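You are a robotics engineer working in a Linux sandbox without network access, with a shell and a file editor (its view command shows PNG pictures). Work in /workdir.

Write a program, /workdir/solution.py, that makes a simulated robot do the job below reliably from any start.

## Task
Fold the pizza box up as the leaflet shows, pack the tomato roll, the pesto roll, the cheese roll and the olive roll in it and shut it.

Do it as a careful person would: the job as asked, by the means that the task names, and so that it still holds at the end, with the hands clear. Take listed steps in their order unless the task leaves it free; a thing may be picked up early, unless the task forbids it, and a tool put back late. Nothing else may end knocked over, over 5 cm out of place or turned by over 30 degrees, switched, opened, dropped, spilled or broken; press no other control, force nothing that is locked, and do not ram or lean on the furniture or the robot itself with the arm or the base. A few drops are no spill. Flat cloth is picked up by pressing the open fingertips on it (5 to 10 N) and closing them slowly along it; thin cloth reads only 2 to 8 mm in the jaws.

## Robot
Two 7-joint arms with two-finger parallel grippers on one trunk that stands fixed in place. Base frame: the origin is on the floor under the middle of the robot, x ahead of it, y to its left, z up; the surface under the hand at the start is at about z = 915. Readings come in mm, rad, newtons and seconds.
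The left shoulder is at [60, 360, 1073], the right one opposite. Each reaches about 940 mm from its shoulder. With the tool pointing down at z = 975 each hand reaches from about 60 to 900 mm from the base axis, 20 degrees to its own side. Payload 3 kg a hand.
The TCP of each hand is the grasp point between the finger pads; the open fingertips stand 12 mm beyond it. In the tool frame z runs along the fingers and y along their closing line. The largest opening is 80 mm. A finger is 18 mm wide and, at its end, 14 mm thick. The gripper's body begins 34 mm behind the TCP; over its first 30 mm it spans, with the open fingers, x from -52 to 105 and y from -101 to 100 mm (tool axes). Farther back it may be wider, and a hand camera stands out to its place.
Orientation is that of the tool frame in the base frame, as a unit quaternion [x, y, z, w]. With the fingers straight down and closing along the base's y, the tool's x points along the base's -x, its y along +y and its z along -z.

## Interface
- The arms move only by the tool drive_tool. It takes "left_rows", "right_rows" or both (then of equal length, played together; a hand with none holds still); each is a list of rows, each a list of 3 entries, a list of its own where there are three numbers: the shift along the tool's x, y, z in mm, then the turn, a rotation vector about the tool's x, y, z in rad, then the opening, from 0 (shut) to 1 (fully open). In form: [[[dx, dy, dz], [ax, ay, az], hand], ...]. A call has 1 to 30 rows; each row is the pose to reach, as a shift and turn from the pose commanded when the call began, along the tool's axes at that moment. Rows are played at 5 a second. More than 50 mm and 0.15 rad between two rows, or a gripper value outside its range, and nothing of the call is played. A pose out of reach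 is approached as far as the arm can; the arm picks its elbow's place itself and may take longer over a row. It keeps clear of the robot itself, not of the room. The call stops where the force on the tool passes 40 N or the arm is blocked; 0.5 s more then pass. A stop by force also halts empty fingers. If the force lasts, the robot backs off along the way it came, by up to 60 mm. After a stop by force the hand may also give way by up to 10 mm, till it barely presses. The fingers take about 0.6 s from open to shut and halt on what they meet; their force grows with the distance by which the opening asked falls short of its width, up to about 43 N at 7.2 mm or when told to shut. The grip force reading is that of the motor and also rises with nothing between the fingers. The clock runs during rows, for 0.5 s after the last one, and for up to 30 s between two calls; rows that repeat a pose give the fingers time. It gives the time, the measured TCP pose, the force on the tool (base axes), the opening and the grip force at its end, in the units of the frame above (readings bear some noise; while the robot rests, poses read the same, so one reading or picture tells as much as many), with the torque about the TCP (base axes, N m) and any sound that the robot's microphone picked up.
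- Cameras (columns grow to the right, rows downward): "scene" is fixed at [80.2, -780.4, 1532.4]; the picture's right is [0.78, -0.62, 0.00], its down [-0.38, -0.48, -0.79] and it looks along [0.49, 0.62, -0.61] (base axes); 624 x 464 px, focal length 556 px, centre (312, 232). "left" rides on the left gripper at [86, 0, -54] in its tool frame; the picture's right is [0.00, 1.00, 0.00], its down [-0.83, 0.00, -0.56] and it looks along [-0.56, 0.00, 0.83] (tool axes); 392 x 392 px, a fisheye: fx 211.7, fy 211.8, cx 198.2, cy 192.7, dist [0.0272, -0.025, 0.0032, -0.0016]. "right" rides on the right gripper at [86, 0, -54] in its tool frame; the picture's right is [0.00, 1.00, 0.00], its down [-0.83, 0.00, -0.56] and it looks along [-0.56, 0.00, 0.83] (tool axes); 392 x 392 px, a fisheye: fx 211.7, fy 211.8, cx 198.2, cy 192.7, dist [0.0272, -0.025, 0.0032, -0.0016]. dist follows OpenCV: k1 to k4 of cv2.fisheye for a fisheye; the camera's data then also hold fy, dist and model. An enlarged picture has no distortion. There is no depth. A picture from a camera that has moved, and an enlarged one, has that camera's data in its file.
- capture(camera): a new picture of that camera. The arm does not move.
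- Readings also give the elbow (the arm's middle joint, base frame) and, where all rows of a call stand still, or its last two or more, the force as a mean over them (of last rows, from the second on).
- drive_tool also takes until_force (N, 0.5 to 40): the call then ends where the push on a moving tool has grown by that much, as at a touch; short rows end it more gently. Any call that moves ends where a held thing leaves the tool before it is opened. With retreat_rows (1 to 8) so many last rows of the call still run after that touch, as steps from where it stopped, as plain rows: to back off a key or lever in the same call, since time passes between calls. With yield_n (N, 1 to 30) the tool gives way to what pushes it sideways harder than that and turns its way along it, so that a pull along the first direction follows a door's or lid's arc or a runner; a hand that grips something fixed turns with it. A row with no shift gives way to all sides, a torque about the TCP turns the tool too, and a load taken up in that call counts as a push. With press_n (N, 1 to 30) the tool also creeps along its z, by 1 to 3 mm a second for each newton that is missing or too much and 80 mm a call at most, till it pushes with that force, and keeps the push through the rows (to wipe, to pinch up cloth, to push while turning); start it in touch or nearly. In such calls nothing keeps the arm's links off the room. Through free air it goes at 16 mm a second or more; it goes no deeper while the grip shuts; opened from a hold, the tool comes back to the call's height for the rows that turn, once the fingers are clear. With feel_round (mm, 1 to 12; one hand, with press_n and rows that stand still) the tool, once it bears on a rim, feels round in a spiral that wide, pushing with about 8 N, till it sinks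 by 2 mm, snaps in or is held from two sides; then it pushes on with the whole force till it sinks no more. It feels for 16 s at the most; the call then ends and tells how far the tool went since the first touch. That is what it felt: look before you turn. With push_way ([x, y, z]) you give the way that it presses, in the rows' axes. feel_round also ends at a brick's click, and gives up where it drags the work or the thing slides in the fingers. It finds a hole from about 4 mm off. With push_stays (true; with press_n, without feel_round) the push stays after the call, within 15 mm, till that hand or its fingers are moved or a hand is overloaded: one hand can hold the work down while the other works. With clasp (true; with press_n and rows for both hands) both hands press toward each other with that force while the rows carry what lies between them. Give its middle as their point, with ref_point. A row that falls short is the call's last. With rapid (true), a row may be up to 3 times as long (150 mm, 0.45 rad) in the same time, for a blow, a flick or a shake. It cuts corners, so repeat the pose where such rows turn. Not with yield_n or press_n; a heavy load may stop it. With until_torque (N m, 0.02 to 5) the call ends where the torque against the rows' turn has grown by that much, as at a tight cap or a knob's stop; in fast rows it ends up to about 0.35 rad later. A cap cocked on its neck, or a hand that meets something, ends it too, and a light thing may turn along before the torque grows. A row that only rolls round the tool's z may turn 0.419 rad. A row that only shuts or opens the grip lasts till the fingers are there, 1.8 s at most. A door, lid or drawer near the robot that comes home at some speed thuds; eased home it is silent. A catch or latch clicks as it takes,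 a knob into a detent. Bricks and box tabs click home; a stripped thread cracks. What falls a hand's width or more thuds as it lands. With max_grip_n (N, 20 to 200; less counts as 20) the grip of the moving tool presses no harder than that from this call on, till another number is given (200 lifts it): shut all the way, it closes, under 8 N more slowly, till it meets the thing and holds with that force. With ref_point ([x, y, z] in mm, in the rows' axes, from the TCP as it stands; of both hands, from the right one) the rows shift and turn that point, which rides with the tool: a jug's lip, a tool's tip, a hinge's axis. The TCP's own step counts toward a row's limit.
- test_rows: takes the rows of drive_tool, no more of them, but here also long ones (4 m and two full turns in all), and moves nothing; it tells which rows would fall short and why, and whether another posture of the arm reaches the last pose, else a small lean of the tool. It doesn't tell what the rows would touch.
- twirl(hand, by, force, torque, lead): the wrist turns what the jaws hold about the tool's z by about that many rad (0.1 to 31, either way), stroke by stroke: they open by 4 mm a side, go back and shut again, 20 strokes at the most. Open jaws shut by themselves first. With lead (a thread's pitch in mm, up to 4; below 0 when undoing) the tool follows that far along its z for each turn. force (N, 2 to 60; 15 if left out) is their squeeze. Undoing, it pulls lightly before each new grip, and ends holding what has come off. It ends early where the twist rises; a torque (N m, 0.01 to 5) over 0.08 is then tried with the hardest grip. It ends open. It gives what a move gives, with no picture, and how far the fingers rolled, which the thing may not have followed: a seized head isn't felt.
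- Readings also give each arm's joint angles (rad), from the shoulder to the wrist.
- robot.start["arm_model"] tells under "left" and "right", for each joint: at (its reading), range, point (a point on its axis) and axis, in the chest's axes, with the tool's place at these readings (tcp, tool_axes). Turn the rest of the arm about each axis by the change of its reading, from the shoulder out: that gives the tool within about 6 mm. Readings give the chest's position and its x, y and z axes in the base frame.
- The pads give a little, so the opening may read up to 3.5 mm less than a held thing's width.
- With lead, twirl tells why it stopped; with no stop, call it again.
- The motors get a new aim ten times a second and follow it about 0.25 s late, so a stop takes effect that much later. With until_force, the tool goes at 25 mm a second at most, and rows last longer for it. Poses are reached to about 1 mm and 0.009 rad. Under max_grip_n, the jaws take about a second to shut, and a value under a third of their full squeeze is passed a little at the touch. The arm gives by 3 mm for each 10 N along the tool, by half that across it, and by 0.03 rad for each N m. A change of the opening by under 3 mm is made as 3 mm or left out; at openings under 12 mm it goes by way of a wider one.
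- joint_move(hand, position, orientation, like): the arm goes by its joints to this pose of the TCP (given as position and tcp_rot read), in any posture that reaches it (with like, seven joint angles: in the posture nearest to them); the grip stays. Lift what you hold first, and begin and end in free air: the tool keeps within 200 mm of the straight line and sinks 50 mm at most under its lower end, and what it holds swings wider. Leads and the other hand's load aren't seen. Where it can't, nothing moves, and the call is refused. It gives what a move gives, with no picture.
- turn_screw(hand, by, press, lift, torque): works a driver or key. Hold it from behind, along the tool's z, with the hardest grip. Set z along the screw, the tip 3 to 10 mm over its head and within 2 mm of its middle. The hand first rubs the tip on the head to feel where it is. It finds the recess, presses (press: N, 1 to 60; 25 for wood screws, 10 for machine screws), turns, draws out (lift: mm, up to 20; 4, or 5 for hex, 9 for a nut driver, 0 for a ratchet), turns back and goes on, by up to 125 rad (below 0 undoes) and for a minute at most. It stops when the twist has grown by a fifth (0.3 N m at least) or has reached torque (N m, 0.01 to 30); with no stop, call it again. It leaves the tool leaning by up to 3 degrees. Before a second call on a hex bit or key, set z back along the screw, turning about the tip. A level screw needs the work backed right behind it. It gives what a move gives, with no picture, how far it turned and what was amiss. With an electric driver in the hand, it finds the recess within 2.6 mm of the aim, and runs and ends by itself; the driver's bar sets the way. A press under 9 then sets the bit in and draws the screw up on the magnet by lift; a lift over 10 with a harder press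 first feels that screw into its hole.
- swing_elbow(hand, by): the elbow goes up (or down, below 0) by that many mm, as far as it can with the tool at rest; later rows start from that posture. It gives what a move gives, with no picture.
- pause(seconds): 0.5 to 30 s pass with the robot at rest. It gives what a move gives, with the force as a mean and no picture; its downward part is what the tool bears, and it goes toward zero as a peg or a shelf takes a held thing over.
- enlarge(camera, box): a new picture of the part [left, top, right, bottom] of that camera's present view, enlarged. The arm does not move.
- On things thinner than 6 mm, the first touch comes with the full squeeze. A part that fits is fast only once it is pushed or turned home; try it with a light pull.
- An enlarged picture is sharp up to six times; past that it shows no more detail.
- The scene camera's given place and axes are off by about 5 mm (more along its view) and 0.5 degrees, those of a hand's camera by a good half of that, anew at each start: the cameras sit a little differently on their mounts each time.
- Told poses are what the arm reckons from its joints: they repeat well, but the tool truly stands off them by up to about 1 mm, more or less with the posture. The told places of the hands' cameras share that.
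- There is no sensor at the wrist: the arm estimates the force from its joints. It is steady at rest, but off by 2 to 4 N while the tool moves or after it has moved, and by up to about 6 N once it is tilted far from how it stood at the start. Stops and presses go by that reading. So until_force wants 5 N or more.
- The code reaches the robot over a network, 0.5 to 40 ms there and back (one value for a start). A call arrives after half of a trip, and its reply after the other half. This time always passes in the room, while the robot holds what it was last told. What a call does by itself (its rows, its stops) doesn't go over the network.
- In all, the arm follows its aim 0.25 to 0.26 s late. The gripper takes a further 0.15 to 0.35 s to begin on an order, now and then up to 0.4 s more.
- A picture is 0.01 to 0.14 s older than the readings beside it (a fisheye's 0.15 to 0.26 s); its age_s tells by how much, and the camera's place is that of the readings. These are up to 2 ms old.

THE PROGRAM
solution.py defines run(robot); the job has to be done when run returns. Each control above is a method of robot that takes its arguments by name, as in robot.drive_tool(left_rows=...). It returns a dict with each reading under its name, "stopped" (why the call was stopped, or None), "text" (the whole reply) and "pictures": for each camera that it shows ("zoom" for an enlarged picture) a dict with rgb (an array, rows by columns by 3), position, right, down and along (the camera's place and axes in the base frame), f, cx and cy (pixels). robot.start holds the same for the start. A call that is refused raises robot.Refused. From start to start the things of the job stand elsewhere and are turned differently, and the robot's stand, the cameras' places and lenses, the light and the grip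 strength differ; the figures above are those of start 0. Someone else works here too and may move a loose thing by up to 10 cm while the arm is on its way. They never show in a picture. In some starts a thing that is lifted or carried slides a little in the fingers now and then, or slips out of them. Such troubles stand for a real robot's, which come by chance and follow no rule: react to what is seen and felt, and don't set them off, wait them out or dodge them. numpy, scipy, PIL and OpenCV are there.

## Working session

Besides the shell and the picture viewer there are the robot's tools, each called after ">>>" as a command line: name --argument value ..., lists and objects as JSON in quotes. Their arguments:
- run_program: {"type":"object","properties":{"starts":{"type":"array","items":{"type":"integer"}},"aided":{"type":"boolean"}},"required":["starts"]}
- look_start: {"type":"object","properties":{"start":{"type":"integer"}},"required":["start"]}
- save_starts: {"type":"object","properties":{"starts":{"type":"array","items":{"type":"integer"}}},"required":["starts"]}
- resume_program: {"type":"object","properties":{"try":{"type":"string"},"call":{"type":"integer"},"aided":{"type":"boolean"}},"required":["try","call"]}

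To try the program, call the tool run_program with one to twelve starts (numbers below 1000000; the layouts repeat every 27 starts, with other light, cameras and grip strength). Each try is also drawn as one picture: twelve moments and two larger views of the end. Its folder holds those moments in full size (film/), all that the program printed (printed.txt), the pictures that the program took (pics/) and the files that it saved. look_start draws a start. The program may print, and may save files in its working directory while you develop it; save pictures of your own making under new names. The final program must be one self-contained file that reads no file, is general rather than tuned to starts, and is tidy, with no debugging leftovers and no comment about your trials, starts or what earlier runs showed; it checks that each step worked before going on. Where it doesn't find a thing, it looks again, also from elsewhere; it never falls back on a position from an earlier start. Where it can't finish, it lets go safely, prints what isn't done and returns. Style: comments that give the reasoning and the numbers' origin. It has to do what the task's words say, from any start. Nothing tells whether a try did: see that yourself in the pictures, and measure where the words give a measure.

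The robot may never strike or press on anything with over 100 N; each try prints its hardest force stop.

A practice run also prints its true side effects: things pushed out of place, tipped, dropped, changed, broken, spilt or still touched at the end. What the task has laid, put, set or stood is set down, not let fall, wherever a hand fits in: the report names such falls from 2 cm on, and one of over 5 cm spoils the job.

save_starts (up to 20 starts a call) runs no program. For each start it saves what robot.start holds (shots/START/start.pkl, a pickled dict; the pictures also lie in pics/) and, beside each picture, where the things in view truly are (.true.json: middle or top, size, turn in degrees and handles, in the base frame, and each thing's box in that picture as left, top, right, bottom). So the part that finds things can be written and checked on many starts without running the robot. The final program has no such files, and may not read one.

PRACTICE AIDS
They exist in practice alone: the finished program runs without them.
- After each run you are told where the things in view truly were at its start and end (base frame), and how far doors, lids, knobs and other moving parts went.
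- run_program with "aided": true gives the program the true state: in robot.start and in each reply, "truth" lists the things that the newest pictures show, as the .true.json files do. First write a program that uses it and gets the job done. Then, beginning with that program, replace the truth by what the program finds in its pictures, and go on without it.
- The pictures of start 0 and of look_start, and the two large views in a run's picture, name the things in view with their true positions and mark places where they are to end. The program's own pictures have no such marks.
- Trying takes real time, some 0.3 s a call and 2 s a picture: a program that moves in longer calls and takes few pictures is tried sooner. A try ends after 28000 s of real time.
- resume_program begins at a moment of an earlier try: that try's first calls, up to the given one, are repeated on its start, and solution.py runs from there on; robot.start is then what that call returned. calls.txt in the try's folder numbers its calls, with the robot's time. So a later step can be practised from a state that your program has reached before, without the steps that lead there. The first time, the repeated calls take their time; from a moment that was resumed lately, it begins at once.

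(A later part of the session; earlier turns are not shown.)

```bash
cd /workdir && sed -n 285,625p src/f_job.py
```

```text
        changing = self.holder == hand
        self.let_go()
        if not changing:
            self.locate(*(OVER_FRONT if hand == "right" else OVER_NEAR_SIDE))
        grip = side_grip(hand, 80, v, slant, 66)
        low = grip.shifted(z=-5)
        self.move(**{hand: [grip.shifted(*-60 * grip.axes[:, 2])]})
        self.move(**{hand: [low]}, step=20)
        self.move(**{hand: [low.opened(gap) for gap in span(56, 14, 6)]}, may_stop=GAVE_WAY)
        if deeper:
            low = low.shifted(*deeper * low.axes[:, 2])
            self.move(**{hand: [low.opened(22)]}, step=5)
        self.grasp(hand, low, 1)
        self.move(**{hand: [low.opened(0).shifted(z=8)]})    # the rising side has lifted the pads
        self.holder, self.angles[NEAR_SIDE] = hand, 80
        self.unsure.pop(NEAR_SIDE, None)

    def hold_front_wall(self):
        if self.holder != "left":
            self.let_go()
            self.move(left=[front_grip(32, 75)], hold=2)
            self.move(left=[front_grip(32)], step=20)
            self.grasp("left", front_grip(0), 3)
            self.holder = "left"

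    def tipped(self, *angles):
        """The holding hand's poses with the box tipped onto its front, which lifts the lid."""
        self.level = self.level or self.at(self.holder)
        return [self.level.turned(X, a, FRONT_CREASE - MID * (Y + Z)) for a in angles]

    def slide(self, front, back, viewpoint, left=(), right=(), depths=(60, 270)):
        """The holding hand slides the box to where it is square to the counter's edge, has `front`
        and `back` mm free either side of its middle and the hands reach these poses.  Of such
        places it takes the nearest one that has the near wall just on the counter."""
        def cost(place):
            u, v, _ = self.counter.from_room(place.to_room([0, 0, 0]))
            strains = strain("left", place, left) + strain("right", place, right)
            return abs(u + 90) + 0.7 * abs(v - here) + 20 * strains

        here = self.counter.from_room(self.box.to_room([0, 0, 0]))[1]
        first = self.room[FRONT] + front
        place = min((self.counter.moved(-depth, along) for depth in span(*depths, 10)
                     for along in span(first, max(first, self.room[BACK] - back), 8)), key=cost)
        if np.hypot(place.x - self.box.x, place.y - self.box.y) > 9:
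            self.arms.move(place, **{self.holder: [self.at(self.holder)]}, step=20, swing=0.05)
            self.box = place
            self.locate(*viewpoint)

    # -- the sides and their ears

    def start_far_side(self):
        """Lift the base to 50 degrees against the pressed far side.  Under its own weight that
        then keeps about 10: enough for a fingertip to take its edge along."""
        if self.holder:
            self.back_off()
        self.take_overhang(Pose([-100, 95, 6], turn(X, -18) @ down(180), 0))
        grip = self.level = self.at("left")
        self.expect(FAR_SIDE, 15)
        self.move(left=[lifted(grip, a, a) for a in span(5, 50, 5)], step=20, hold=10)
        self.move(left=[lifted(grip, a, max(a, 12)) for a in span(40, 0, 10)], step=30, hold=3)
        self.angles.update({NEAR_SIDE: 12, ("wing", FAR): 10})
        self.stop_pressing()
        self.arms.raise_elbow("left")

    def fold_far_side(self):
        """To 146 degrees, from which it springs back to nearly 80."""
        self.hold_overhang()
        self.slide(214, 365, OVER_FAR_SIDE, right=[far_ear_push(FRONT, 0, 84, 16)],
                   depths=(40, SIDE - 10))
        start, passing = far_side_push(15).shifted(-14), Pose([-60, 60, 160], down(100), 0)
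        self.expect(FAR_SIDE, 78)
        self.move(right=[passing, start.shifted(z=80)])
        self.move(right=[start], step=20)
        self.move(right=[far_side_push(a) for a in [*span(15, 60, 5), 68, 76, *span(85, 146, 9)]],
                  step=8, hold=20)
        self.move(right=[far_side_push(a) for a in (120, 100, 85, 70)]
                  + [Pose([-125, -15, 90], down(180), 0), passing.opened(OPEN)], step=25)

    def set_near_side(self, *angles, **orders):
        """The holding hand takes the near side through these angles."""
        grip, now = self.at(self.holder), self.angles[NEAR_SIDE]
        way = [grip.turned(-Y, a - now, NEAR_CREASE) for a in angles]
        self.move(**{self.holder: way}, **orders)
        self.angles[NEAR_SIDE] = angles[-1]

    def fold_near_side(self):
        """To 102 degrees, as far as the arm is sure to reach.  Let go, it springs back to 57."""
        self.hold_overhang()
        self.move(right=[self.overlook(*ASIDE)])
        self.set_near_side(*span(self.angles[NEAR_SIDE], 102, 12), step=25, hold=24)
        self.set_near_side(90, 78, 66)

    def push_ear(self, s, t):
        """To 127 degrees, from which it springs back to about 70."""
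        hand, side_angle = OTHER[self.holder], self.angles["side", s]
        push = far_ear_push if s == FAR else near_ear_push
        start, end = push(t, 0, side_angle, off=16), push(t, 55, side_angle)
        self.expect(("ear", s, t), 70)
        self.move(**{hand: [start.shifted(z=90), start]})
        self.move(**{hand: [push(t, a, side_angle) for a in span(0, 127.5, 7.5)]},
                  step=14, swing=0.14, hold=12)
        self.move(**{hand: [push(t, a, side_angle) for a in span(113, 55, 14.5)]
                     + [end.shifted(z=80)]}, step=30, swing=0.14)

    def fold_far_back_ear(self):
        """The holding hand leans out with the near side, which leaves the other one room."""
        self.hold_near_side("left", -65, 15)
        self.set_near_side(66)
        self.push_ear(FAR, BACK)

    def fold_far_front_ear(self):
        """The left hand can't reach this ear, and on the near side it would be in the right one's
        way.  So it slides the box out till the flat inner wall overhangs, and holds it by that."""
        def overhangs():
            return 34 < self.depth(0, -176) < 56

        grip = partial(self.level_grip, -176, -24, 0)
        if self.holder or not overhangs():
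            self.hold_near_side("left", -65, 15)
            self.slide(214, 365, OVER_FAR_SIDE, left=[grip(56), grip()],
                       right=[far_ear_push(FRONT, 0, 84, 16)], depths=(40, 50))
            self.let_go()
        self.come_level(grip(56))
        self.locate(*OVER_FAR_SIDE)
        if not overhangs():
            raise Trouble("the box has been moved")
        self.move(left=[grip(56), grip()], step=15)
        self.grasp("left", grip(), 1)
        self.holder = "left"
        self.push_ear(FAR, FRONT)
        self.let_go()
        self.move(left=[self.halfway(grip())], right=[self.overlook(*OVER_FAR_SIDE)])

    def fold_near_back_ear(self):
        self.hold_near_side("left", -65, 15)
        self.move(right=[self.overlook(*ASIDE)])
        self.slide(214, 365, ASIDE, left=[near_ear_push(FRONT, a, 80) for a in (0, 70, 127)],
                   right=[side_grip("right", 80, 58, -25, 0), side_grip("right", 80, -45, 9, 0),
                          near_ear_push(BACK, 0, 80, 16)])
        self.push_ear(NEAR, BACK)

    def fold_near_front_ear(self):
        self.hold_near_side("right", 58, -25)
        self.locate(*OVER_FRONT)
        self.push_ear(NEAR, FRONT)

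    # -- the front wall

    def start_front_wall(self):
        """Stand the box on its front wall at 57 degrees; that then keeps about 24.  The pads
        bear only 0.35 N m, so for this the side is held near the front, and so deep that the
        palm stops it if it twists in them."""
        self.hold_near_side("right", 58, -25)
        self.move(left=[self.overlook("left", 100, -480, 300, -60)])
        self.hold_near_side("right", -45, 9, deeper=12)
        self.level = self.at("right")
        way = [self.level.turned(X, a, FRONT_CREASE) for a in span(0, 57, 5)]
        self.expect("front", 24)
        self.move(right=way, hold=10)
        self.move(right=way[::-1], step=30)
        self.hold_near_side("right", 58, -25)

    def raise_front_wall(self):
        """And bend the inner wall inward by 90 degrees."""
        way = [front_raise(a) for a in span(min(self.angles["front"], 60), 74, 6)]
        self.expect("front", 50)
        self.move(left=[way[0].shifted(v=-14, z=80), way[0].shifted(v=-14)])
        self.move(left=way, step=12)
        self.set_near_side(90)
        self.move(left=[front_raise(a) for a in (80, 86, 90)], step=12, hold=3)
        self.move(left=[front_bend(b) for b in span(10, 90, 10)], step=8, hold=1)

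    def raise_front_wall_again(self):
        """If it has sprung back, its inner wall is bent already and can't steer it."""
        way = [front_hook(a) for a in span(min(self.angles["front"], 60), 90, 6)]
        self.move(left=[way[0].shifted(v=-12, z=80), way[0].shifted(v=-12)])
        self.move(left=way[:-2], step=8)
        self.set_near_side(90)
        self.move(left=[*way[-2:], *(front_hook(90, lean) for lean in span(10, 40, 10))], step=8)
        self.move(left=[front_hook(90, 40, 44)], hold=3)
        self.move(left=[front_hook(90, lean, 44) for lean in span(35, 0, 5)])

    def roll_over(self):
        """Raise the front wall, bend the inner wall over the ears and pinch it down."""
        self.hold_near_side("right", 58, -25)
        self.slide(150, 365, OVER_FRONT, left=[front_grip(0, 80), front_grip(0, 4)],
                   right=[side_grip("right", 80, 58, -25, 0)])
        bent = self.angles.get("top", 0) + self.angles.get("inner", 0) > 50
        if bent:
            self.raise_front_wall_again()
        else:
            self.raise_front_wall()
        for name in "front", "top", "inner":    # what they keep if the tabs don't catch
            self.expect(name, 48)
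        self.arms.clicks = 0
        way = [front_pinch(b) for b in span(118 if bent else 96, 154, 7.5)]
        way += [front_grip(gap, way[-1].tip[2]).shifted(v=gap / 2 - 5) for gap in (23, 19)]
        for pose in way:
            self.move(left=[pose], hold=1, may_stop=GAVE_WAY)
        self.seat_tabs()
        self.unsure = {}
        self.angles.update({NEAR_SIDE: 89, FAR_SIDE: 89, "top": 90, "inner": 90,
                            ("ear", NEAR, FRONT): 90, ("ear", FAR, FRONT): 90})
        self.expect("front", 90, otherwise=90)

    def seat_tabs(self):
        """Pinched shut, the inner wall's tabs scrape over the base to their slots, which takes
        20 N.  For a weak grip the fingers go as low as the palm allows, lean on the inner wall
        and let go in between.  Pressed down, each tab enters with a click."""
        grip = front_grip(0, 8.5).shifted(v=-2)
        for _ in range(8):
            self.move(left=[grip], hold=8, may_stop=GAVE_WAY)
            width = self.arms.width("left")
            home = width < 10    # three layers of card are 9 mm
            if home:    # the outer pad slides in a light grip; the inner one takes its wall along
                self.move(left=[grip], hold=10, press_n=25, max_grip_n=20, may_stop=GAVE_WAY)
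            self.move(left=[grip.opened(max(12, width + 3.5))], hold=2, max_grip_n=200)
            self.arms.settle("left")
            if home:    # the palm on the wall's top does the rest
                self.move(left=[self.at("left")], hold=10, press_n=20)
                self.move(left=[self.at("left").shifted(z=12)], hold=1)
                self.arms.settle("left")
            if self.arms.clicks >= 2:
                self.move(left=[front_grip(32)] * 3 + [front_grip(32, 80)], hold=2)
                return self.arms.settle("left")
        raise Trouble("the front wall's tabs haven't clicked home")

    # -- the back wall and the lid

    def pinch_back_ear(self, s):
        """The back wall can't sweep in an ear that stands at 70 degrees: it would lift it by its
        corner.  Pinched against its side, to 152 degrees, the ear keeps a right angle."""
        astride = partial(ear_pinch, s)
        self.hold_front_wall()
        self.slide(118, 480, OVER_BACK, left=[front_grip(0)], depths=(60, 250),
                   right=[ear_pinch(side, 74, v, 46) for side in (NEAR, FAR) for v in (61, 122)])
        self.expect(("ear", s, BACK), 88)
        self.move(right=[astride(74, 122, 46, 80), astride(74, 122, 46)], step=30)
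        self.move(right=[astride(74, 65, 46)], step=8)
        self.move(right=[astride(76, 63, 36)] * 3 + [astride(77.5, 61.5, 28)] * 3
                  + [astride(78, 61, 22)], hold=20)
        self.move(right=[astride(74, 65, 46)], hold=2)
        self.move(right=[astride(74, 115, 46), astride(74, 115, 46, 80)], step=20)

    def slide_for_hook(self, name, viewpoint):
        """Over the far wing the hand's body reaches 110 mm farther in than the lid does."""
        self.hold_front_wall()
        self.slide(118, 480, viewpoint, left=[front_grip(0)], right=hook_reach(name, 45),
                   depths=(60, 170 if name == ("wing", FAR) else 250))

    def raise_back_wall(self):
        """With the box tipped, a pad gets under the flap's end and takes lid and back wall up to
        97 degrees.  They sink back to about 33 under the lid's weight."""
        self.slide_for_hook(("wing", FAR), OVER_BACK)
        start = hook(Y, LID_END + FLAP, (-83, 39), (7, 8))
        self.expect("back", 33)
        self.move(left=self.tipped(8), right=[start.shifted(z=120)], step=30)
        self.move(right=[start], step=25)
        self.move(right=[lid_end_hook(6)], step=8)
        self.move(left=self.tipped(7, 5, 3, 1, 0), right=[lid_end_hook(a) for a in span(9, 21, 3)])
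        self.move(right=[lid_end_hook(a) for a in (26, 32, 38, *span(45, 97, 6.5))], hold=12)
        self.move(right=[lid_end_hook(a) for a in span(91, 45, 6.6)]
                  + [lid_end_hook(45).shifted(z=70)])

    def fold_on_lid(self, name):
        """One finger presses the lid flat; the other takes the panel's edge up on its pad's ledge
        and, closing, bends it.  The wings have to keep a right angle to find their way in between
        the sides; the flap is steered in by a finger, so 56 degrees will do."""
        def stairs(poses):    # the jaws make no step under 3 mm, so they move every other row
            return [pose.opened(poses[i | 1].gap) for i, pose in enumerate(poses)]

        stroke, result = (2.8, 56) if name == "flap" else (6, 90)
        self.slide_for_hook(name, OVER_RAISED_LID)
        way = hook_approach(name, max(25, self.angles["back"] + 7))
        self.expect("back", 0)
        self.expect(name, result)
        self.move(left=self.tipped(10), right=way[:2])
        self.move(right=way[1:], step=25)
        self.move(right=[hook_on(name, (-65, 42), (25, 8))], step=6)
        self.move(left=self.tipped(0), hold=1)
        way = [hook_stroke(name, t) for t in np.linspace(0, stroke, 2 * int(2.5 * stroke) + 1)]
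        self.move(right=[hook_on(name, (-67, 28), (25, 6)), hook_on(name, (-67.5, 16), (25, 5)),
                         hook_on(name, (-67.5, 8), (25, 4)), way[0]], step=5)
        press = dict(press_n=20, push_stays=True)
        self.move(right=way[:1], hold=5, **press)
        self.move(right=stairs(way[1:]), **press)
        self.move(right=way[-1:], hold=14, **press)
        # Opened while they still press, the fingers would jam on the lid.  The push has sunk the
        # arm's aim by 11 mm, so 14 mm up they are just clear.
        way = [pose.shifted(z=14) for pose in way[:-14:-1]]
        self.move(right=way[:1], step=5, hold=1)
        self.move(right=stairs(way[1:]))
        off = way[-1].shifted(*4 * PANELS[name][1] + 8 * Z).opened(min(OPEN, way[-1].gap + 24))
        self.move(right=[off.turned(X, a, BACK_CREASE)._replace(axes=turn(X, a / 2) @ off.axes)
                         for a in (0, 10, 20)], step=30)

    def raise_lid(self):
        """Pressing the lid flat has undone the back wall's fold; this makes it good."""
        self.slide_for_hook("flap", OVER_LID)
        start, end = behind_lid(21).shifted(v=35, z=-5), behind_lid(45)
        self.expect("back", 34)
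        self.move(left=self.tipped(15), right=[start.shifted(z=90), start], step=30)
        self.move(right=[behind_lid(21)], step=10)
        self.move(left=self.tipped(0), hold=1)
        self.move(right=[behind_lid(a) for a in span(27, 98.5, 6.5)], hold=12)
        self.move(right=[behind_lid(a) for a in span(91, 45, 6.6)]
                  + [end.shifted(v=30), end.shifted(v=60, z=100)])

    def set_box_down(self):
        """Where the left hand reaches into it, if it can, and both have room to shut it."""
        self.hold_front_wall()
        self.slide(145, 480, OVER_RAISED_LID, left=[front_stop(), *map(over_place, PLACES)],
                   right=[behind_lid(21), behind_lid(80), lid_pinch(11)], depths=(60, 160))
        self.let_go()
        self.count_packed()

    # -- the rolls

    def count_packed(self):
        self.rest("left")
        view = self.locate(*OVER_INSIDE)
        rolls = find_rolls(view, self.box, (0, 0), 70)
        self.packed = [roll.spot for roll in rolls if is_packed(roll.spot)]
        self.astray = [roll.spot for roll in rolls if not is_packed(roll.spot)]
        return len(self.packed)

    def loose_rolls(self):
        """The rolls that are still to pack, in the task's order.  They lie where the free counter
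        ends; one that was moved or has fallen is looked for all the way to the box."""
        wanted, rolls = [*FILLINGS.values()][len(self.packed):], []
        u, v, _ = self.box.from_room(self.counter.to_room([-120, self.room[FRONT] - 100, 0]))
        for hand, around, heading in (("left", (u, v), 0), ("left", (u, v / 2), -20),
                                      ("left", (u, v - 120), -50), ("right", (0, -40), 0)):
            self.rest(OTHER[hand])
            eye = around + 70 * ray(heading)
            view = self.look(hand, self.overlook(hand, *eye, 260, heading))
            for roll in find_rolls(view, self.box, around, 200):
                if not is_packed(roll.spot) and all(
                        np.linalg.norm(roll.spot - other.spot) > ROLL for other in rolls):
                    rolls.append(roll)
            if len(rolls) >= len(wanted):
```

```bash
cd /workdir && cat src/a_model.py src/d_arms.py
```

```text
"""Fold a pizza box up from its flat blank, pack four rolls in it and shut it.

Folded card springs back to a little over half of the angle it was bent to, so every
panel is bent well past its final angle.  One hand holds the box while the other folds.

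All poses are written in the box's frame, in mm and degrees: the origin is on the counter
under the middle of the base, u points to the side nearer the robot, v points to the lid
(the robot's right) and z points up.  The hand cameras tell where that frame is.
"""
from contextlib import suppress
from functools import cached_property, partial
from typing import NamedTuple

import cv2
import numpy as np
from scipy.optimize import least_squares, linear_sum_assignment
from scipy.spatial.transform import Rotation


class Trouble(Exception):
    """A step has not worked; the text tells what was seen or felt."""


# ------------------------------------------------------------------------------ geometry

TABLE = 915.0    # height of the counter, from the task
X, Y, Z = np.eye(3)


def turn(axis, degrees):
    return Rotation.from_rotvec(np.radians(degrees) * np.asarray(axis, float)).as_matrix()


def ray(degrees):
    """Unit vector of a plane, at an angle to its first axis."""
    return np.array([np.cos(np.radians(degrees)), np.sin(np.radians(degrees))])


def unit(vectors):
    return vectors / np.maximum(np.linalg.norm(vectors, axis=-1, keepdims=True), 1e-9)


def wrap(degrees):
    return (degrees + 180) % 360 - 180


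def span(first, last, step):
    """Even steps of at most `step` from first to last, both included."""
    return np.linspace(first, last, int(np.ceil(abs(last - first) / step - 1e-9)) + 1)


class Frame(NamedTuple):
    """A place and a heading on the counter, in the robot's base frame."""
    x: float
    y: float
    yaw: float

    @property
    def axes(self):
        return turn(Z, self.yaw)

    def to_room(self, points):
        return np.asarray(points, float) @ self.axes.T + [self.x, self.y, TABLE]

    def from_room(self, points):
        return (np.asarray(points, float) - [self.x, self.y, TABLE]) @ self.axes

    def moved(self, u, v, yaw=0.0):
        return Frame(*self.to_room([u, v, 0])[:2], self.yaw + yaw)


# ------------------------------------------------------------------------------- the box
# Sizes are those of the die-cut blank, measured in rectified pictures to about 0.5 mm.

MID = 1.5        # half the card's thickness: the creases hinge at this height
SIDE = 86.5      # u of the side creases
END = 91.5       # v of the back crease, -v of the front crease
EAR = 88.0       # v of the ears' creases
WALL = 48.0      # from crease to crease up the front and back walls
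WALL_TOP = 7.0   # the strip between the front wall and the inner wall
INNER = 47.5     # the inner wall, with its tabs
LID = 173.0      # from the lid's crease to the flap's
WING = 81.5      # u of the wings' creases
FLAP = 39.0      # depth of the flap and the wings
LID_ROOT = END + WALL
LID_END = LID_ROOT + LID
NEAR, FAR, BACK, FRONT = 1, -1, 1, -1    # signs of u and v


def cut_panels():
    """name: (parent, way out from the crease, the crease's distance that way, outline)."""
    def strip(*half):
        return [*half, *[(-u, v) for u, v in half[::-1]]]

    top, inner, foot = -LID_ROOT - np.cumsum([0, WALL_TOP, INNER])
    panels = {
        "base": (None, X, 0, strip((SIDE, -END), (SIDE, END))),
        "front": ("base", -Y, END, strip((87, -END), (87, top))),
        "top": ("front", -Y, -top, strip((84, top), (84, inner))),
        "inner": ("top", -Y, -inner, strip((82.5, inner), (80, foot + 2.5), (64, foot + 2.5),
                                           (61, foot), (32, foot), (29, foot + 2.5))),
        "back": ("base", Y, END, strip((86, END), (86, LID_ROOT))),
        "lid": ("back", Y, LID_ROOT, strip((WING, LID_ROOT), (WING, LID_END))),
        "flap": ("lid", Y, LID_END, strip((77, LID_END), (65, LID_END + FLAP))),
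    }
    wing = [(145, 0), (147, 9), (153, 17), (162, 24), (175, 32), (190, 39), (290, 39), (305, 0)]
    for s in NEAR, FAR:
        side = [(SIDE, -EAR), (134, -EAR), (134, EAR), (SIDE, EAR)]
        panels["side", s] = ("base", s * X, SIDE, [(s * u, v) for u, v in side])
        panels["wing", s] = ("lid", s * X, WING, [(s * (WING + h), v) for v, h in wing])
        for t, end in (BACK, 142), (FRONT, 146):
            ear = [(89, EAR), (89, end), (122.5, end), (132.5, end - 20), (132.5, EAR)]
            panels["ear", s, t] = (("side", s), t * Y, EAR, [(s * u, t * v) for u, v in ear])
    return panels


PANELS = cut_panels()


def rim_of(outline, pitch=6.0):
    """Points round an outline in the card's middle plane, with the outline's direction."""
    corners = np.c_[outline, np.full(len(outline), MID)]
    points, along = [], []
    for a, b in zip(corners, np.roll(corners, -1, 0)):
        count = max(1, round(np.linalg.norm(b - a) / pitch))
        points += [a + (b - a) * (i + 0.5) / count for i in range(count)]
        along += [unit(b - a)] * count
    return np.array(points), np.array(along)


RIMS = {name: rim_of(panel[3]) for name, panel in PANELS.items()}


def folded(angles):
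    """Turn and shift that take each panel from the flat blank to these crease angles."""
    places = {None: (np.eye(3), np.zeros(3))}
    for name, (parent, out, distance, _) in PANELS.items():
        axes, shift = places[parent]
        fold, hinge = turn(np.cross(out, Z), angles.get(name, 0)), out * distance + MID * Z
        places[name] = (axes @ fold, shift + axes @ (hinge - fold @ hinge))
    del places[None]
    return places


def rim_points(angles):
    """All rim points of the folded box, the rims' directions and the panels' normals."""
    parts = [(RIMS[name][0] @ axes.T + shift, RIMS[name][1] @ axes.T,
              np.tile(axes[:, 2], (len(RIMS[name][0]), 1)))
             for name, (axes, shift) in folded(angles).items()]
    return [np.vstack(column) for column in zip(*parts)]


# ---------------------------------------------------------------------------------- arms

BEYOND = 12.0    # the fingertips end this far beyond the TCP
FINGER = 15.0    # a fingertip's thickness, pad and backing
HALF = 9.0       # half a fingertip's width
OPEN = 80.0
SHOULDERS = {"left": np.array([60, 360, 1073]), "right": np.array([60, -360, 1073])}
CAMERA = np.array([86, 0, -54 - BEYOND])    # from the fingertips, in the tool's axes
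# The wrist's centre lies 207 mm behind the TCP and 88 mm off the tool's axis (arm model).  The
# elbow is straight when it is 717 mm from the shoulder and folded shut at 200 mm.
STRETCH = (228, 700)
UPRIGHT = 580    # up to this far out from the shoulder, a raised hand's upper arm can be upright
# The robot's words for two stops: at a touch, and where jaws that held something close further.
TOUCHED, GAVE_WAY = "as much as was asked", "held thing left the tool"
SHORT = "hand can't reach its pose"


class Pose(NamedTuple):
    """A hand's pose: the point between its fingertips' ends, its axes and its opening in mm."""
    tip: np.ndarray
    axes: np.ndarray
    gap: float

    def shifted(self, u=0.0, v=0.0, z=0.0):
        return self._replace(tip=np.add(self.tip, [u, v, z]))

    def opened(self, gap):
        return self._replace(gap=gap)

    def turned(self, axis, degrees, about):
        rotation = turn(axis, degrees)
        return Pose(about + rotation @ np.subtract(self.tip, about), rotation @ self.axes, self.gap)


def down(heading=0.0):
    """Fingers straight down.  At heading 0 they close along v, with the camera on the u side."""
    return turn(Z, heading) @ np.diag([1.0, -1.0, -1.0])


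def stretch(hand, frame, pose):
    """Distance from the shoulder to the wrist's centre."""
    along = frame.axes @ pose.axes[:, 2]
    to_shoulder = SHOULDERS[hand] - frame.to_room(pose.tip) + (207 + BEYOND) * along
    axial = to_shoulder @ along
    return np.hypot(axial, np.linalg.norm(to_shoulder - axial * along) - 88)


def strain(hand, frame, poses):
    """By how many mm the worst of these poses is too far from the shoulder, or too near."""
    reaches = [stretch(hand, frame, pose) for pose in poses]
    return max([0] + [max(STRETCH[0] - reach, reach - STRETCH[1]) for reach in reaches])


class Arms:
    """Plays lists of poses, given in some frame, as the relative rows that drive_tool takes."""

    def __init__(self, robot):
        self.robot, self.reading = robot, robot.start
        self.aim = {hand: self.measured(hand, min(OPEN, self.width(hand))) for hand in SHOULDERS}
        self.clicks = 0    # how many the microphone has picked up

    def width(self, hand):
        return self.reading[hand + "_gripper_width"]

    def holds(self, hand):
        """Whether the fingers bear on something.  Empty, the grip force reads 0.3 N at most.  In a
        light grip it scatters from 0 to 1.5 N, so it is read up to ten times."""
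        return any(self.robot.pause(seconds=0.5)[hand + "_grip_force"] > 0.35 for _ in range(10))

    def measured(self, hand, gap):
        axes = Rotation.from_quat(self.reading[hand + "_tcp_rot"]).as_matrix()
        return Pose(self.reading[hand + "_position"] + BEYOND * axes[:, 2], axes, gap)

    def lag(self, hand):
        return self.measured(hand, 0).tip - self.aim[hand].tip

    def settle(self, hand):
        """A press shifts the robot's own aim; with the hand at rest in free air that shows."""
        if np.linalg.norm(self.lag(hand)) > 2:    # poses are reached to about 1 mm
            self.aim[hand] = self.aim[hand].shifted(*self.lag(hand))

    def pose(self, hand, frame):
        tip, axes, gap = self.aim[hand]
        return Pose(frame.from_room(tip), frame.axes.T @ axes, gap)

    def path(self, hand, frame, poses, step, swing):
        """Poses in the room, at most `step` mm and `swing` rad apart."""
        path = [self.aim[hand]]
        for pose in poses:
            start, end = path[-1], Pose(frame.to_room(pose.tip), frame.axes @ pose.axes, pose.gap)
            rotation = Rotation.from_matrix(start.axes.T @ end.axes).as_rotvec()
            rows = max(np.linalg.norm(end.tip - start.tip) / step, np.linalg.norm(rotation) / swing)
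            for part in span(0, 1, 1 / max(1, rows))[1:]:
                axes = start.axes @ Rotation.from_rotvec(part * rotation).as_matrix()
                path.append(Pose(start.tip + part * (end.tip - start.tip), axes, end.gap))
        return path[1:]

    def row(self, hand, pose):
        tip, axes, _ = self.aim[hand]
        shift = pose.tip - tip - BEYOND * (pose.axes[:, 2] - axes[:, 2])
        return [(axes.T @ shift).tolist(),
                Rotation.from_matrix(axes.T @ pose.axes).as_rotvec().tolist(),
                float(np.clip(pose.gap / OPEN, 0, 1))]

    def raise_elbow(self, hand):
        """Behind a level hand the arm tends to swing its elbow back, where the trunk then blocks
        it.  Once it is on top, it stays there."""
        self.reading = self.robot.swing_elbow(hand=hand, by=400)

    def is_wound(self, hand):
        """As the upper arm passes the upright, the joints before and after the shoulder's can
        wind up against each other.  The elbow then sticks out sideways, in the other arm's way."""
        return abs(self.reading[hand + "_joint angles"][2]) > 1

    def unwind(self, hand):
        """With the upper arm upright, those two turn back and the hand hardly moves."""
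        self.raise_elbow(hand)
        first, lean, third, *others = self.reading[hand + "_joint angles"]
        if self.is_wound(hand) and abs(lean) < 0.3:
            self.reading = self.robot.joint_move(
                hand=hand, position=self.reading[hand + "_position"],
                orientation=self.reading[hand + "_tcp_rot"], like=[first + third, 0, 0, *others])
            self.aim[hand] = self.measured(hand, self.aim[hand].gap)

    def falls_short(self, hand):
        """A pose just out of reach will do: the card and the arm give by as much."""
        skew = Rotation.from_matrix(self.aim[hand].axes.T @ self.measured(hand, 0).axes)
        return np.linalg.norm(self.lag(hand)) > 6 or skew.magnitude() > 0.06

    def move(self, frame, step=40, swing=0.13, hold=0, may_stop=None, **orders):
        """Take the `left` and `right` hands through their poses, then rest for `hold` rows.
        Other orders go to drive_tool.  Returns whether it stopped for the reason `may_stop`;
        any other stop is trouble."""
        paths = {hand: self.path(hand, frame, orders.pop(hand), step, swing)
                 for hand in SHOULDERS if hand in orders}
        length = max(map(len, paths.values())) + hold
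        for first in range(0, length, 30):
            rows = range(first, min(first + 30, length))
            parts = {hand: [path[min(i, len(path) - 1)] for i in rows]
                     for hand, path in paths.items()}
            self.reading = self.robot.drive_tool(
                **{hand + "_rows": [self.row(hand, pose) for pose in part]
                   for hand, part in parts.items()}, **orders)
            self.aim.update({hand: part[-1] for hand, part in parts.items()})
            self.clicks += self.reading["text"].count("click")
            stop = self.reading["stopped"]
            for hand in parts:
                if not stop and f"{hand} hand out of reach" in self.reading["text"]:
                    stop = self.falls_short(hand) and f"the {hand} {SHORT}"
                    self.aim[hand] = self.measured(hand, self.aim[hand].gap)
            if stop:
                self.aim = {hand: self.measured(hand, aim.gap) for hand, aim in self.aim.items()}
                if may_stop and may_stop in stop:
                    return True
                raise Trouble(stop)
        return False
```

```bash
cd /workdir && cat src/e_poses.py src/c_things.py; cat dev/dry2.py
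```

```text
# ----------------------------------------------------------------------- poses at the box

NEAR_CREASE = np.array([SIDE, 0, MID])
FAR_CREASE = np.array([-SIDE, 0, MID])
FRONT_CREASE = np.array([0, -END, MID])
BACK_CREASE = np.array([0, END, MID])
BALANCE = 60.0    # v of the flat blank's centre of weight


def side_grip(hand, angle, v, slant, gap, depth=24):
    """The near side, which stands at `angle`, held by its faces `depth` mm from its crease.
    The slant, in the side's own plane, keeps the wrist away from the other hand."""
    u, z = NEAR_CREASE[::2] + depth * ray(angle)
    heading = -90 if hand == "left" else 90
    return Pose([u, v, z], turn(Y, 90 - angle) @ turn(X, slant) @ down(heading), gap)


def lifted(grip, angle, side_angle):
    """A grip on the flat near side, with the base raised about the far crease."""
    return grip.turned(-Y, side_angle - angle, NEAR_CREASE).turned(-Y, angle, FAR_CREASE)


def far_side_push(angle):
    """Shut fingers behind the far side, from upright on at its face.  Before that they lift its
    edge by friction, for which they bear on it by 3 mm while it is low."""
    out, z = NEAR_CREASE[::2] + (47.5 if angle < 90 else 36) * ray(angle) + MID * ray(angle - 90)
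    bearing = np.interp(angle, [26, 60], [3, 0])
    return Pose([bearing - out - HALF, -15, max(2.5, z - 11 * (angle < 90))], down(180), 0)


def ear_axes(s, t, angle):
    """The outer face's normal and the direction of an ear on an upright side."""
    cos, sin = ray(angle)
    return np.array([s * cos, t * sin, 0]), np.array([-s * sin, t * cos, 0])


def far_ear_push(t, angle, side_angle, off=0):
    """One pad of the open hand on a far ear, low down: pushed high up, the ear would lever the
    side over and jam its own corner on the floor.  The hand turns with it up to 90 degrees."""
    height, heading = 8 + 7 * ray(min(angle, 90))[1], min(angle, 90)
    normal, along = ear_axes(FAR, t, angle)
    root = np.array([-SIDE - height / np.tan(np.radians(side_angle)), t * EAR, height])
    pad = root + 36 * along + (MID + HALF * ray(angle - heading)[1] + off) * normal
    closing = ear_axes(FAR, t, heading)[0]
    lean = turn(np.cross(Z, closing), 9 * (1 - heading / 90))
    return Pose(pad - OPEN / 2 * lean @ closing, lean @ down(90 - t * heading), OPEN)


def near_ear_push(t, angle, side_angle, off=0):
    """The same for a near ear, by the shut fingers' edge, which leaves the other hand room."""
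    heading = min(angle, 100)
    normal, along = ear_axes(NEAR, t, angle)
    root = np.array([SIDE + 30 / np.tan(np.radians(side_angle)), t * EAR,
                     12 + 7 * ray(min(angle, 90))[1]])
    tip = root + 38 * along + (MID + ray(angle - heading) @ [HALF, 18] + off) * normal
    return Pose(tip, down(t * heading) @ turn(Y, -9), 0)


def frontward(angle):
    """(v, z) direction of a panel that has been folded up from the front by `angle`."""
    return ray(angle) * [-1, 1]


def inner_wall_point(bend, distance):
    """(v, z) on the inner wall's outer face, with the front wall upright and the two creases
    above it bent by `bend` together."""
    return (FRONT_CREASE[1:] + WALL * frontward(90) + WALL_TOP * frontward(90 + bend / 2)
            + distance * frontward(90 + bend) + MID * frontward(bend))


FRONT_U = 30.0    # the left hand works the front wall this far off its middle, to spare reach


def front_finger(point, gap, behind):
    """The left hand upright, with the point `behind` the pad of its lid-side finger at (v, z)."""
    return Pose([FRONT_U, point[0] - gap / 2 - behind, point[1]], down(), gap)


def front_raise(angle):
    """That finger behind the end of the flat inner wall.  Steered by its end, the front wall
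    can't overshoot and sweep the ears in."""
    v, z = FRONT_CREASE[1:] + (WALL + WALL_TOP + INNER) * frontward(angle) - [MID, 11]
    return front_finger((v, max(z, 28)), 50, FINGER)


def front_bend(bend):
    return front_finger(inner_wall_point(bend, 37 + max(0, bend - 60) / 3), 50, FINGER)


def front_pinch(bend):
    """As the inner wall goes down, the other finger comes up to the front wall."""
    v, z = inner_wall_point(bend, np.interp(bend, [90, 120, 154], [32, 35, 47]))
    return front_finger((v, z), v + END + 2 + max(0, 120 - bend) / 5, 0)


def front_hook(angle, lean=0, gap=OPEN):
    """That other finger behind the front wall's top; a lean lifts the lid-side one."""
    corner = FRONT_CREASE[1:] + WALL * frontward(angle) - [MID, 9]
    return Pose(np.r_[FRONT_U, corner + gap / 2 * ray(lean)], turn(X, lean) @ down(), gap)


def front_grip(gap, z=20):
    """Astride the finished front wall, which is 9 mm thick."""
    return Pose([FRONT_U, -88.5, z], down(), gap)


def hook(out, crease, inner, outer):
    """The open hand astride a crease of the lid that lies `crease` mm along the way `out`.
    `inner` is where the back corner of one fingertip is, on the lid, and `outer` where the pad's
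    corner of the other is, both as (out from the crease, z).  The pads stand proud of the
    fingers, so that the outer one's upper ledge can take an edge along."""
    inner, outer = np.array(inner, float), np.array(outer, float)
    across = unit(outer - inner)
    gap = np.linalg.norm(outer - inner) - FINGER
    distance, z = outer - across * gap / 2
    middle, heading = (240 * Y, -90) if out[0] else (0 * Y, 0)    # of a wing's straight part
    roll = turn(np.cross(out, Z), np.degrees(np.arctan2(across[1], across[0])))
    return Pose(middle + out * (crease + distance) + z * Z, roll @ down(heading), min(OPEN, gap))


def hook_on(name, inner, outer):
    return hook(*PANELS[name][1:3], inner, outer)


def hook_stroke(name, part):
    """The hook on its way from under a flat panel (part 0) to where that is at 156 degrees (6)."""
    outer = [(25, 4), (16.5, 10), (6.5, 16), (-3.5, 22), (-13.5, 24), (-21.5, 20), (-25.5, 16)]
    return hook_on(name, (-67.5, 4), [np.interp(part, range(7), c) for c in zip(*outer)])


def hook_approach(name, angle):
    """The hook's way down, on which its inner finger takes the lid along from that angle."""
    end = hook_on(name, (-47, 42), (43, 8))
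    radius = np.linalg.norm((end.tip - BACK_CREASE)[1:])
    way = [Pose(np.r_[end.tip[0], BACK_CREASE[1:] + radius * ray(a + 8)],
                turn(X, min(15, a / 2)) @ end.axes, OPEN) for a in span(angle, 15, 10)]
    return [way[0].shifted(z=45), *way, end]


def hook_reach(name, angle):
    way = hook_approach(name, angle)
    return [way[0], way[-1], hook_stroke(name, 0), hook_stroke(name, 5)]


def lid_end_hook(angle):
    """The outer pad's ledge under the flap's end, with the back wall and lid raised by `angle`."""
    across = ray(np.interp(angle, [0, 20, 45, 97], [-19, 0, 0, -42]))
    edge = (BACK_CREASE[1:] + np.interp(angle, [45, 97], [248, 240]) * ray(angle)
            + MID * ray(angle - 90))
    outer = edge - np.interp(angle, [55, 80], [18, 0]) * across[::-1] * [-1, 1]
    return hook(Y, 0, outer - (OPEN + FINGER) * across, outer)


def edges_on(point, lean):
    """Both open fingertips side by side, with their lid-side edges (for a lean to the front)
    or their front edges (for a negative one) at (v, z)."""
    return Pose(np.r_[0, point] - np.sign(lean) * HALF * np.r_[0, ray(lean)],
                turn(X, lean) @ down(90), OPEN)


def behind_lid(angle):
    """Fingertips behind the lid's end, where it rises at `angle` in line with the back wall."""
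    return edges_on(BACK_CREASE[1:] + (WALL + LID) * ray(angle) + MID * ray(angle - 90)
                    - 18 * ray(max(angle, 60)), -30)


def on_lid(wall_angle, slope, distance):
    """(v, z) on the lid's outer face; `slope` is 0 for a shut lid and 90 for an upright one."""
    return (BACK_CREASE[1:] + WALL * ray(wall_angle) + distance * frontward(slope)
            + MID * frontward(slope + 90))


def in_file(point, lean=30, behind=0):
    """The open fingers one behind the other, leaning back, with the point `behind` the front
    finger's pad at (v, z)."""
    return Pose(np.r_[0, point + (OPEN / 2 + behind) * ray(-lean)], turn(X, -lean) @ down(), OPEN)


def lid_pinch(slope):
    """The front finger on the lid, with the other's pad behind the back wall."""
    return in_file(np.array([END + MID, 32.4]) + OPEN * frontward(13 + slope), 13 + slope)


def front_stop():
    """The left fingertips against the front wall, so that the box can't slide off."""
    return edges_on((-END - MID, 46), 60)


def ear_pinch(s, u, v, gap, z=12):
    """The fingers astride a back ear and its side, leaning away from the other wrist."""
    return Pose([s * u, v, z], down(90 - 17.5 * s) @ turn(Y, -10), gap)


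# A roll on each of these leaves 14 mm to the next and 25 mm to the walls: room for fingers
# that stand on the box's diagonal.
PLACES = 33.0 * np.array([(FAR, BACK), (NEAR, BACK), (FAR, FRONT), (NEAR, FRONT)])
ROLL_OPEN, ROLL_HEIGHT = 66, 12    # the fingertips are then 2 mm above the tin's rim


def over_roll(spot, heading=0, lean=0):
    """The fingers astride a roll, leaning to the camera's side."""
    height = ROLL_HEIGHT + (HALF - 3) * ray(lean)[1]    # the fingertips have 3 mm chamfers
    return Pose(np.r_[spot, height], down(heading) @ turn(Y, -lean), ROLL_OPEN)


def over_place(place):
    return over_roll(place, -45 * np.sign(place[0] * place[1])).shifted(z=-1)


def finger_room(spot, heading, others):
    """mm from the open fingers astride a roll to the nearest other roll or wall of the box."""
    points = np.array([spot + s * (ROLL_OPEN / 2 + depth) * ray(heading + 90) + side * ray(heading)
                       for s in (1, -1) for depth in span(0, FINGER, 5) for side in (-HALF, HALF)])
    to_walls = np.abs(np.abs(points).max(1) - SIDE - 1.5) - 4.5
    return min([to_walls.min()] + [np.linalg.norm(points - o, axis=1).min() - ROLL for o in others])


def is_packed(spot):
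    """Whether a roll lies within the walls and leaves the other three places free."""
    return np.all(np.abs(spot) >= ROLL) and np.all(np.abs(spot) < SIDE - ROLL + 8)
def find_counter(view, around):
    """The counter's front edge near a place, as a frame on it whose u points out over the
    drop; None unless it shows along 25 cm.  Wood has little blue; floor and doors are grey."""
    cell, best = 2.0, (125, None)
    us, vs = np.arange(-150, 420, cell), np.arange(-450, 450, cell)
    for yaw in span(172, 188, 0.5):
        line = Frame(around.x, around.y, yaw)
        rgb, seen = view.from_above(line, us, vs, 0.0)
        grey = np.clip((view.hue(rgb)[..., 1] + 0.8) / 0.5, 0, 1)
        rise = ((grey[4:] - grey[:-4]) * (seen[4:] & seen[:-4])).sum(1)
        rise = np.convolve(rise, [0.25, 0.5, 0.25], "same")
        if rise.max() > best[0]:
            best = (rise.max(), line.moved(us[rise.argmax() + 2], 0))
    return best[1]


def free_run(view, counter, start, way):
    """How far along the counter's edge, from v = start, the 23 cm behind that edge are bare
    wood: the v of the first thing in the way, or of the end of what the view shows."""
    vs = start + way * np.arange(0, 260, 4.0)
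    rgb, seen = view.from_above(counter, np.arange(-230, -14, 4.0), vs, 0.0)
    foreign = (view.hue(cv2.blur(rgb, (3, 3)))[..., 1] > -0.42) & seen
    blocked = cv2.erode(foreign.astype(np.uint8), np.ones((3, 3))).any(0) | (seen.mean(0) < 0.5)
    return vs[blocked.argmax() if blocked.any() else -1] - 4 * way


# Hue of each roll's top, filling and dough together, in the order that the task lists them.
FILLINGS = {"tomato": (-0.55, -0.80), "pesto": (-0.30, -0.88),
            "cheese": (-0.37, -1.15), "olive": (-0.39, -0.77)}
ROLL = 26.0    # a roll's radius; it is 20 mm high


class Roll(NamedTuple):
    spot: np.ndarray
    hue: np.ndarray


def find_rolls(view, frame, around, reach):
    """The rolls within `reach` of a spot (u, v), the clearest first.  Dough has nearly the colour
    of the wood, so a roll is told by its filling: a spiral of 7.7 mm pitch.  Its correlation with
    the picture's fine pattern is about 0.6 on a roll and at most 0.3 anywhere else.  A roll that
    has fallen on its face shows less exactly, as a disc a quarter brighter than all around it."""
    grid = np.arange(-reach - 17, reach + 18.0)
    rgb, seen = view.from_above(frame.moved(*around), grid, grid, 23.5)    # the tops' height
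    yellow = np.log(np.maximum(rgb @ np.float32([1, 1, -1]), 0) + 20)    # shows the cheese best
    pattern = cv2.GaussianBlur(yellow, (0, 0), 1.3) - cv2.GaussianBlur(yellow, (0, 0), 2)
    x, y = np.mgrid[-17:18, -17:18]
    disc, phase = np.hypot(x, y) < 17, 2 * np.pi * np.hypot(x, y) / 7.7 - np.arctan2(y, x)

    def mean(image, weight=1):
        return cv2.filter2D(np.float32(image), -1, np.float32(weight * disc / disc.sum()))

    def off_centre(image, radius):
        shifts = [np.int32(radius * ray(a)) for a in range(0, 360, 15)]
        return np.array([np.roll(image, shift, (0, 1)) for shift in shifts])

    spiral = np.hypot(mean(pattern, np.cos(phase)), mean(pattern, np.sin(phase)))
    spiral /= np.sqrt(np.abs(mean(pattern ** 2)) + 1e-5)
    smooth = cv2.GaussianBlur(yellow, (0, 0), 1.5)
    step = np.percentile(off_centre(smooth, ROLL - 4) - off_centre(smooth, ROLL + 4), 15, axis=0)
    match = np.maximum(spiral, (step > 0.25) * (0.36 + step / 100))
    hue, rolls = view.hue(mean(rgb)), []
    odd = np.min([np.linalg.norm(hue - known, axis=-1) for known in FILLINGS.values()], axis=0)
    match *= (odd < 0.25) * (mean(seen) > 0.99)
    while match.max() > 0.36:
        i, j = np.unravel_index(match.argmax(), match.shape)
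        rolls.append(Roll(np.add(around, [grid[i], grid[j]]), hue[i, j]))
        match[np.hypot(*np.meshgrid(grid - grid[i], grid - grid[j], indexing="ij")) < 44] = 0
    return rolls
# dry2.py [all] START[,dy] ... : kinematic dry run of the real program (vision stubbed)
import sys,os,json,traceback; sys.path.insert(0,'/workdir/dev'); from fake import *
XE={0:435,1:585,2:585,3:385,4:435,5:535,6:285,7:535,8:585,9:535,10:485,11:385,12:535,13:585,14:535,15:535,16:535,17:485,18:485,19:485,20:585,21:535,22:535,23:485,24:585,25:485,26:585}
src=''.join(open(f'/workdir/src/{f}.py').read().rstrip('\n')+'\n\n\n' for f in('a_model','b_vision','c_things','d_arms','e_poses','f_job'))
every='all' in sys.argv; LIM=float(os.environ.get('G',20))
for a in [a for a in sys.argv[1:] if a!='all']:
    n,dy,dx=(list(map(int,a.split(',')))+[0,0])[:3]; T={}
    for c in('scene','left','right'):
        for t in json.load(open(f'/workdir/shots/{n}/pics/000_{c}.true.json'))['things']: T[t['name']]=t
    b=T['pizza box']; B=(b['centre'][0]+dx,b['centre'][1]+dy,b['yaw']); rolls=np.array([T[k+' roll']['centre'][:2] for k in('tomato','pesto','cheese','olive')])+[dx,dy]; xe=XE[n]+dx
    G={}; exec(src,G); f=Fake(n,B,xe); J=G['Job']; Fr=G['Frame']; tinedge=rolls[:,1].min()-60; print('start',a,B,xe)
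    def survey(s): s.box=Fr(*B); s.counter=Fr(xe,B[1],180); [s.locate('right',*v) for v in[(70,30,280,-10),(0,170,280,80),(90,130,280,0)]]
    J.survey=survey
    def fit(s,*a,**k): s.unsure={}; return True
    J.fit=fit; G['View']=lambda *a: None
    J.calibrate=lambda s,h,vs: [s.locate(h,*v) for v in vs]
    G['free_run']=lambda v,c,st,w: c.from_room([xe,tinedge if w<0 else tinedge-640,915])[1]
    def bte(s):
        s.locate(*G['OVER_BLANK'])
        if abs(s.overhang()-10)>1: s.drag_blank(30,0); s.box=Fr(xe+76.5,B[1],180); s.locate(*G['OVER_BLANK'])
    J.bring_to_edge=bte
    def grasp(s,h,p,t): s.move(**{h:[p.opened(0)]},hold=3); s.arms.clicks+=2
    J.grasp=grasp; J.seat_tabs=lambda s: s.move(left=[G['front_grip'](0,4),G['front_grip'](32,80)]); G['Arms'].width=lambda s,h: min(80,s.aim[h].gap if hasattr(s,'aim') else 80); G['Arms'].holds=lambda s,h: True
    R=[np.r_[p,915] for p in rolls]
    G['find_rolls']=lambda v,fr,ar,reach: [G['Roll'](fr.from_room(p)[:2],np.array(h)) for p,h in zip(R,G['FILLINGS'].values()) if np.abs(fr.from_room(p)[:2]-ar).max()<reach]
    cr=J.carry_roll
    def carry(s,h,src_,tg):
        cr(s,h,src_,tg); i=np.argmin([np.linalg.norm(s.box.from_room(p)[:2]-src_.tip[:2]) for p in R]); R[i]=s.box.to_room(tg.tip*[1,1,0])
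        st=[round(G['stretch'](h,s.box,p)) for p in(src_,tg)]
        if h=='right' or max(st)>700: print('   roll',i,h,tg.tip[:2],st)
    J.carry_roll=carry
    dt=f.drive_tool
    def dt2(**k):
        r=dt(**k); g,err,lim,low=f.res; st=[x for x in traceback.extract_stack() if x.name not in('move','look','locate','dt2','rest','stands')][-1]
        ss={h:G['stretch'](h,Fr(0,0,0),job.arms.pose(h,Fr(0,0,0))) for h in('left','right')}
        if every or g[0]<LIM or max(err.values())>1 or min(low.values())<5 or min(ss.values())<222: print('  ',cur[:22],st.name,f.rep,f'stretch {min(ss.values()):.0f}' if min(ss.values())<222 else '',where(f,job.box) if os.environ.get('W') else '')
        return r
    f.drive_tool=dt2; sl=J.slide; moves=[]
    def sl2(s,*a,**k):
        b=s.box; sl(s,*a,**k)
        if b is not s.box: moves.append(f'{cur.split()[-2][:4]}{cur.split()[-1][:4]}:{s.box.x-xe:.0f},{s.box.y:.0f}')
    J.slide=sl2; job=J(f)
    for cur,act,chk in job.steps():
        act(); job.level=None
        assert not chk or chk(),cur
    print('   t',round(f.t),*moves)
```

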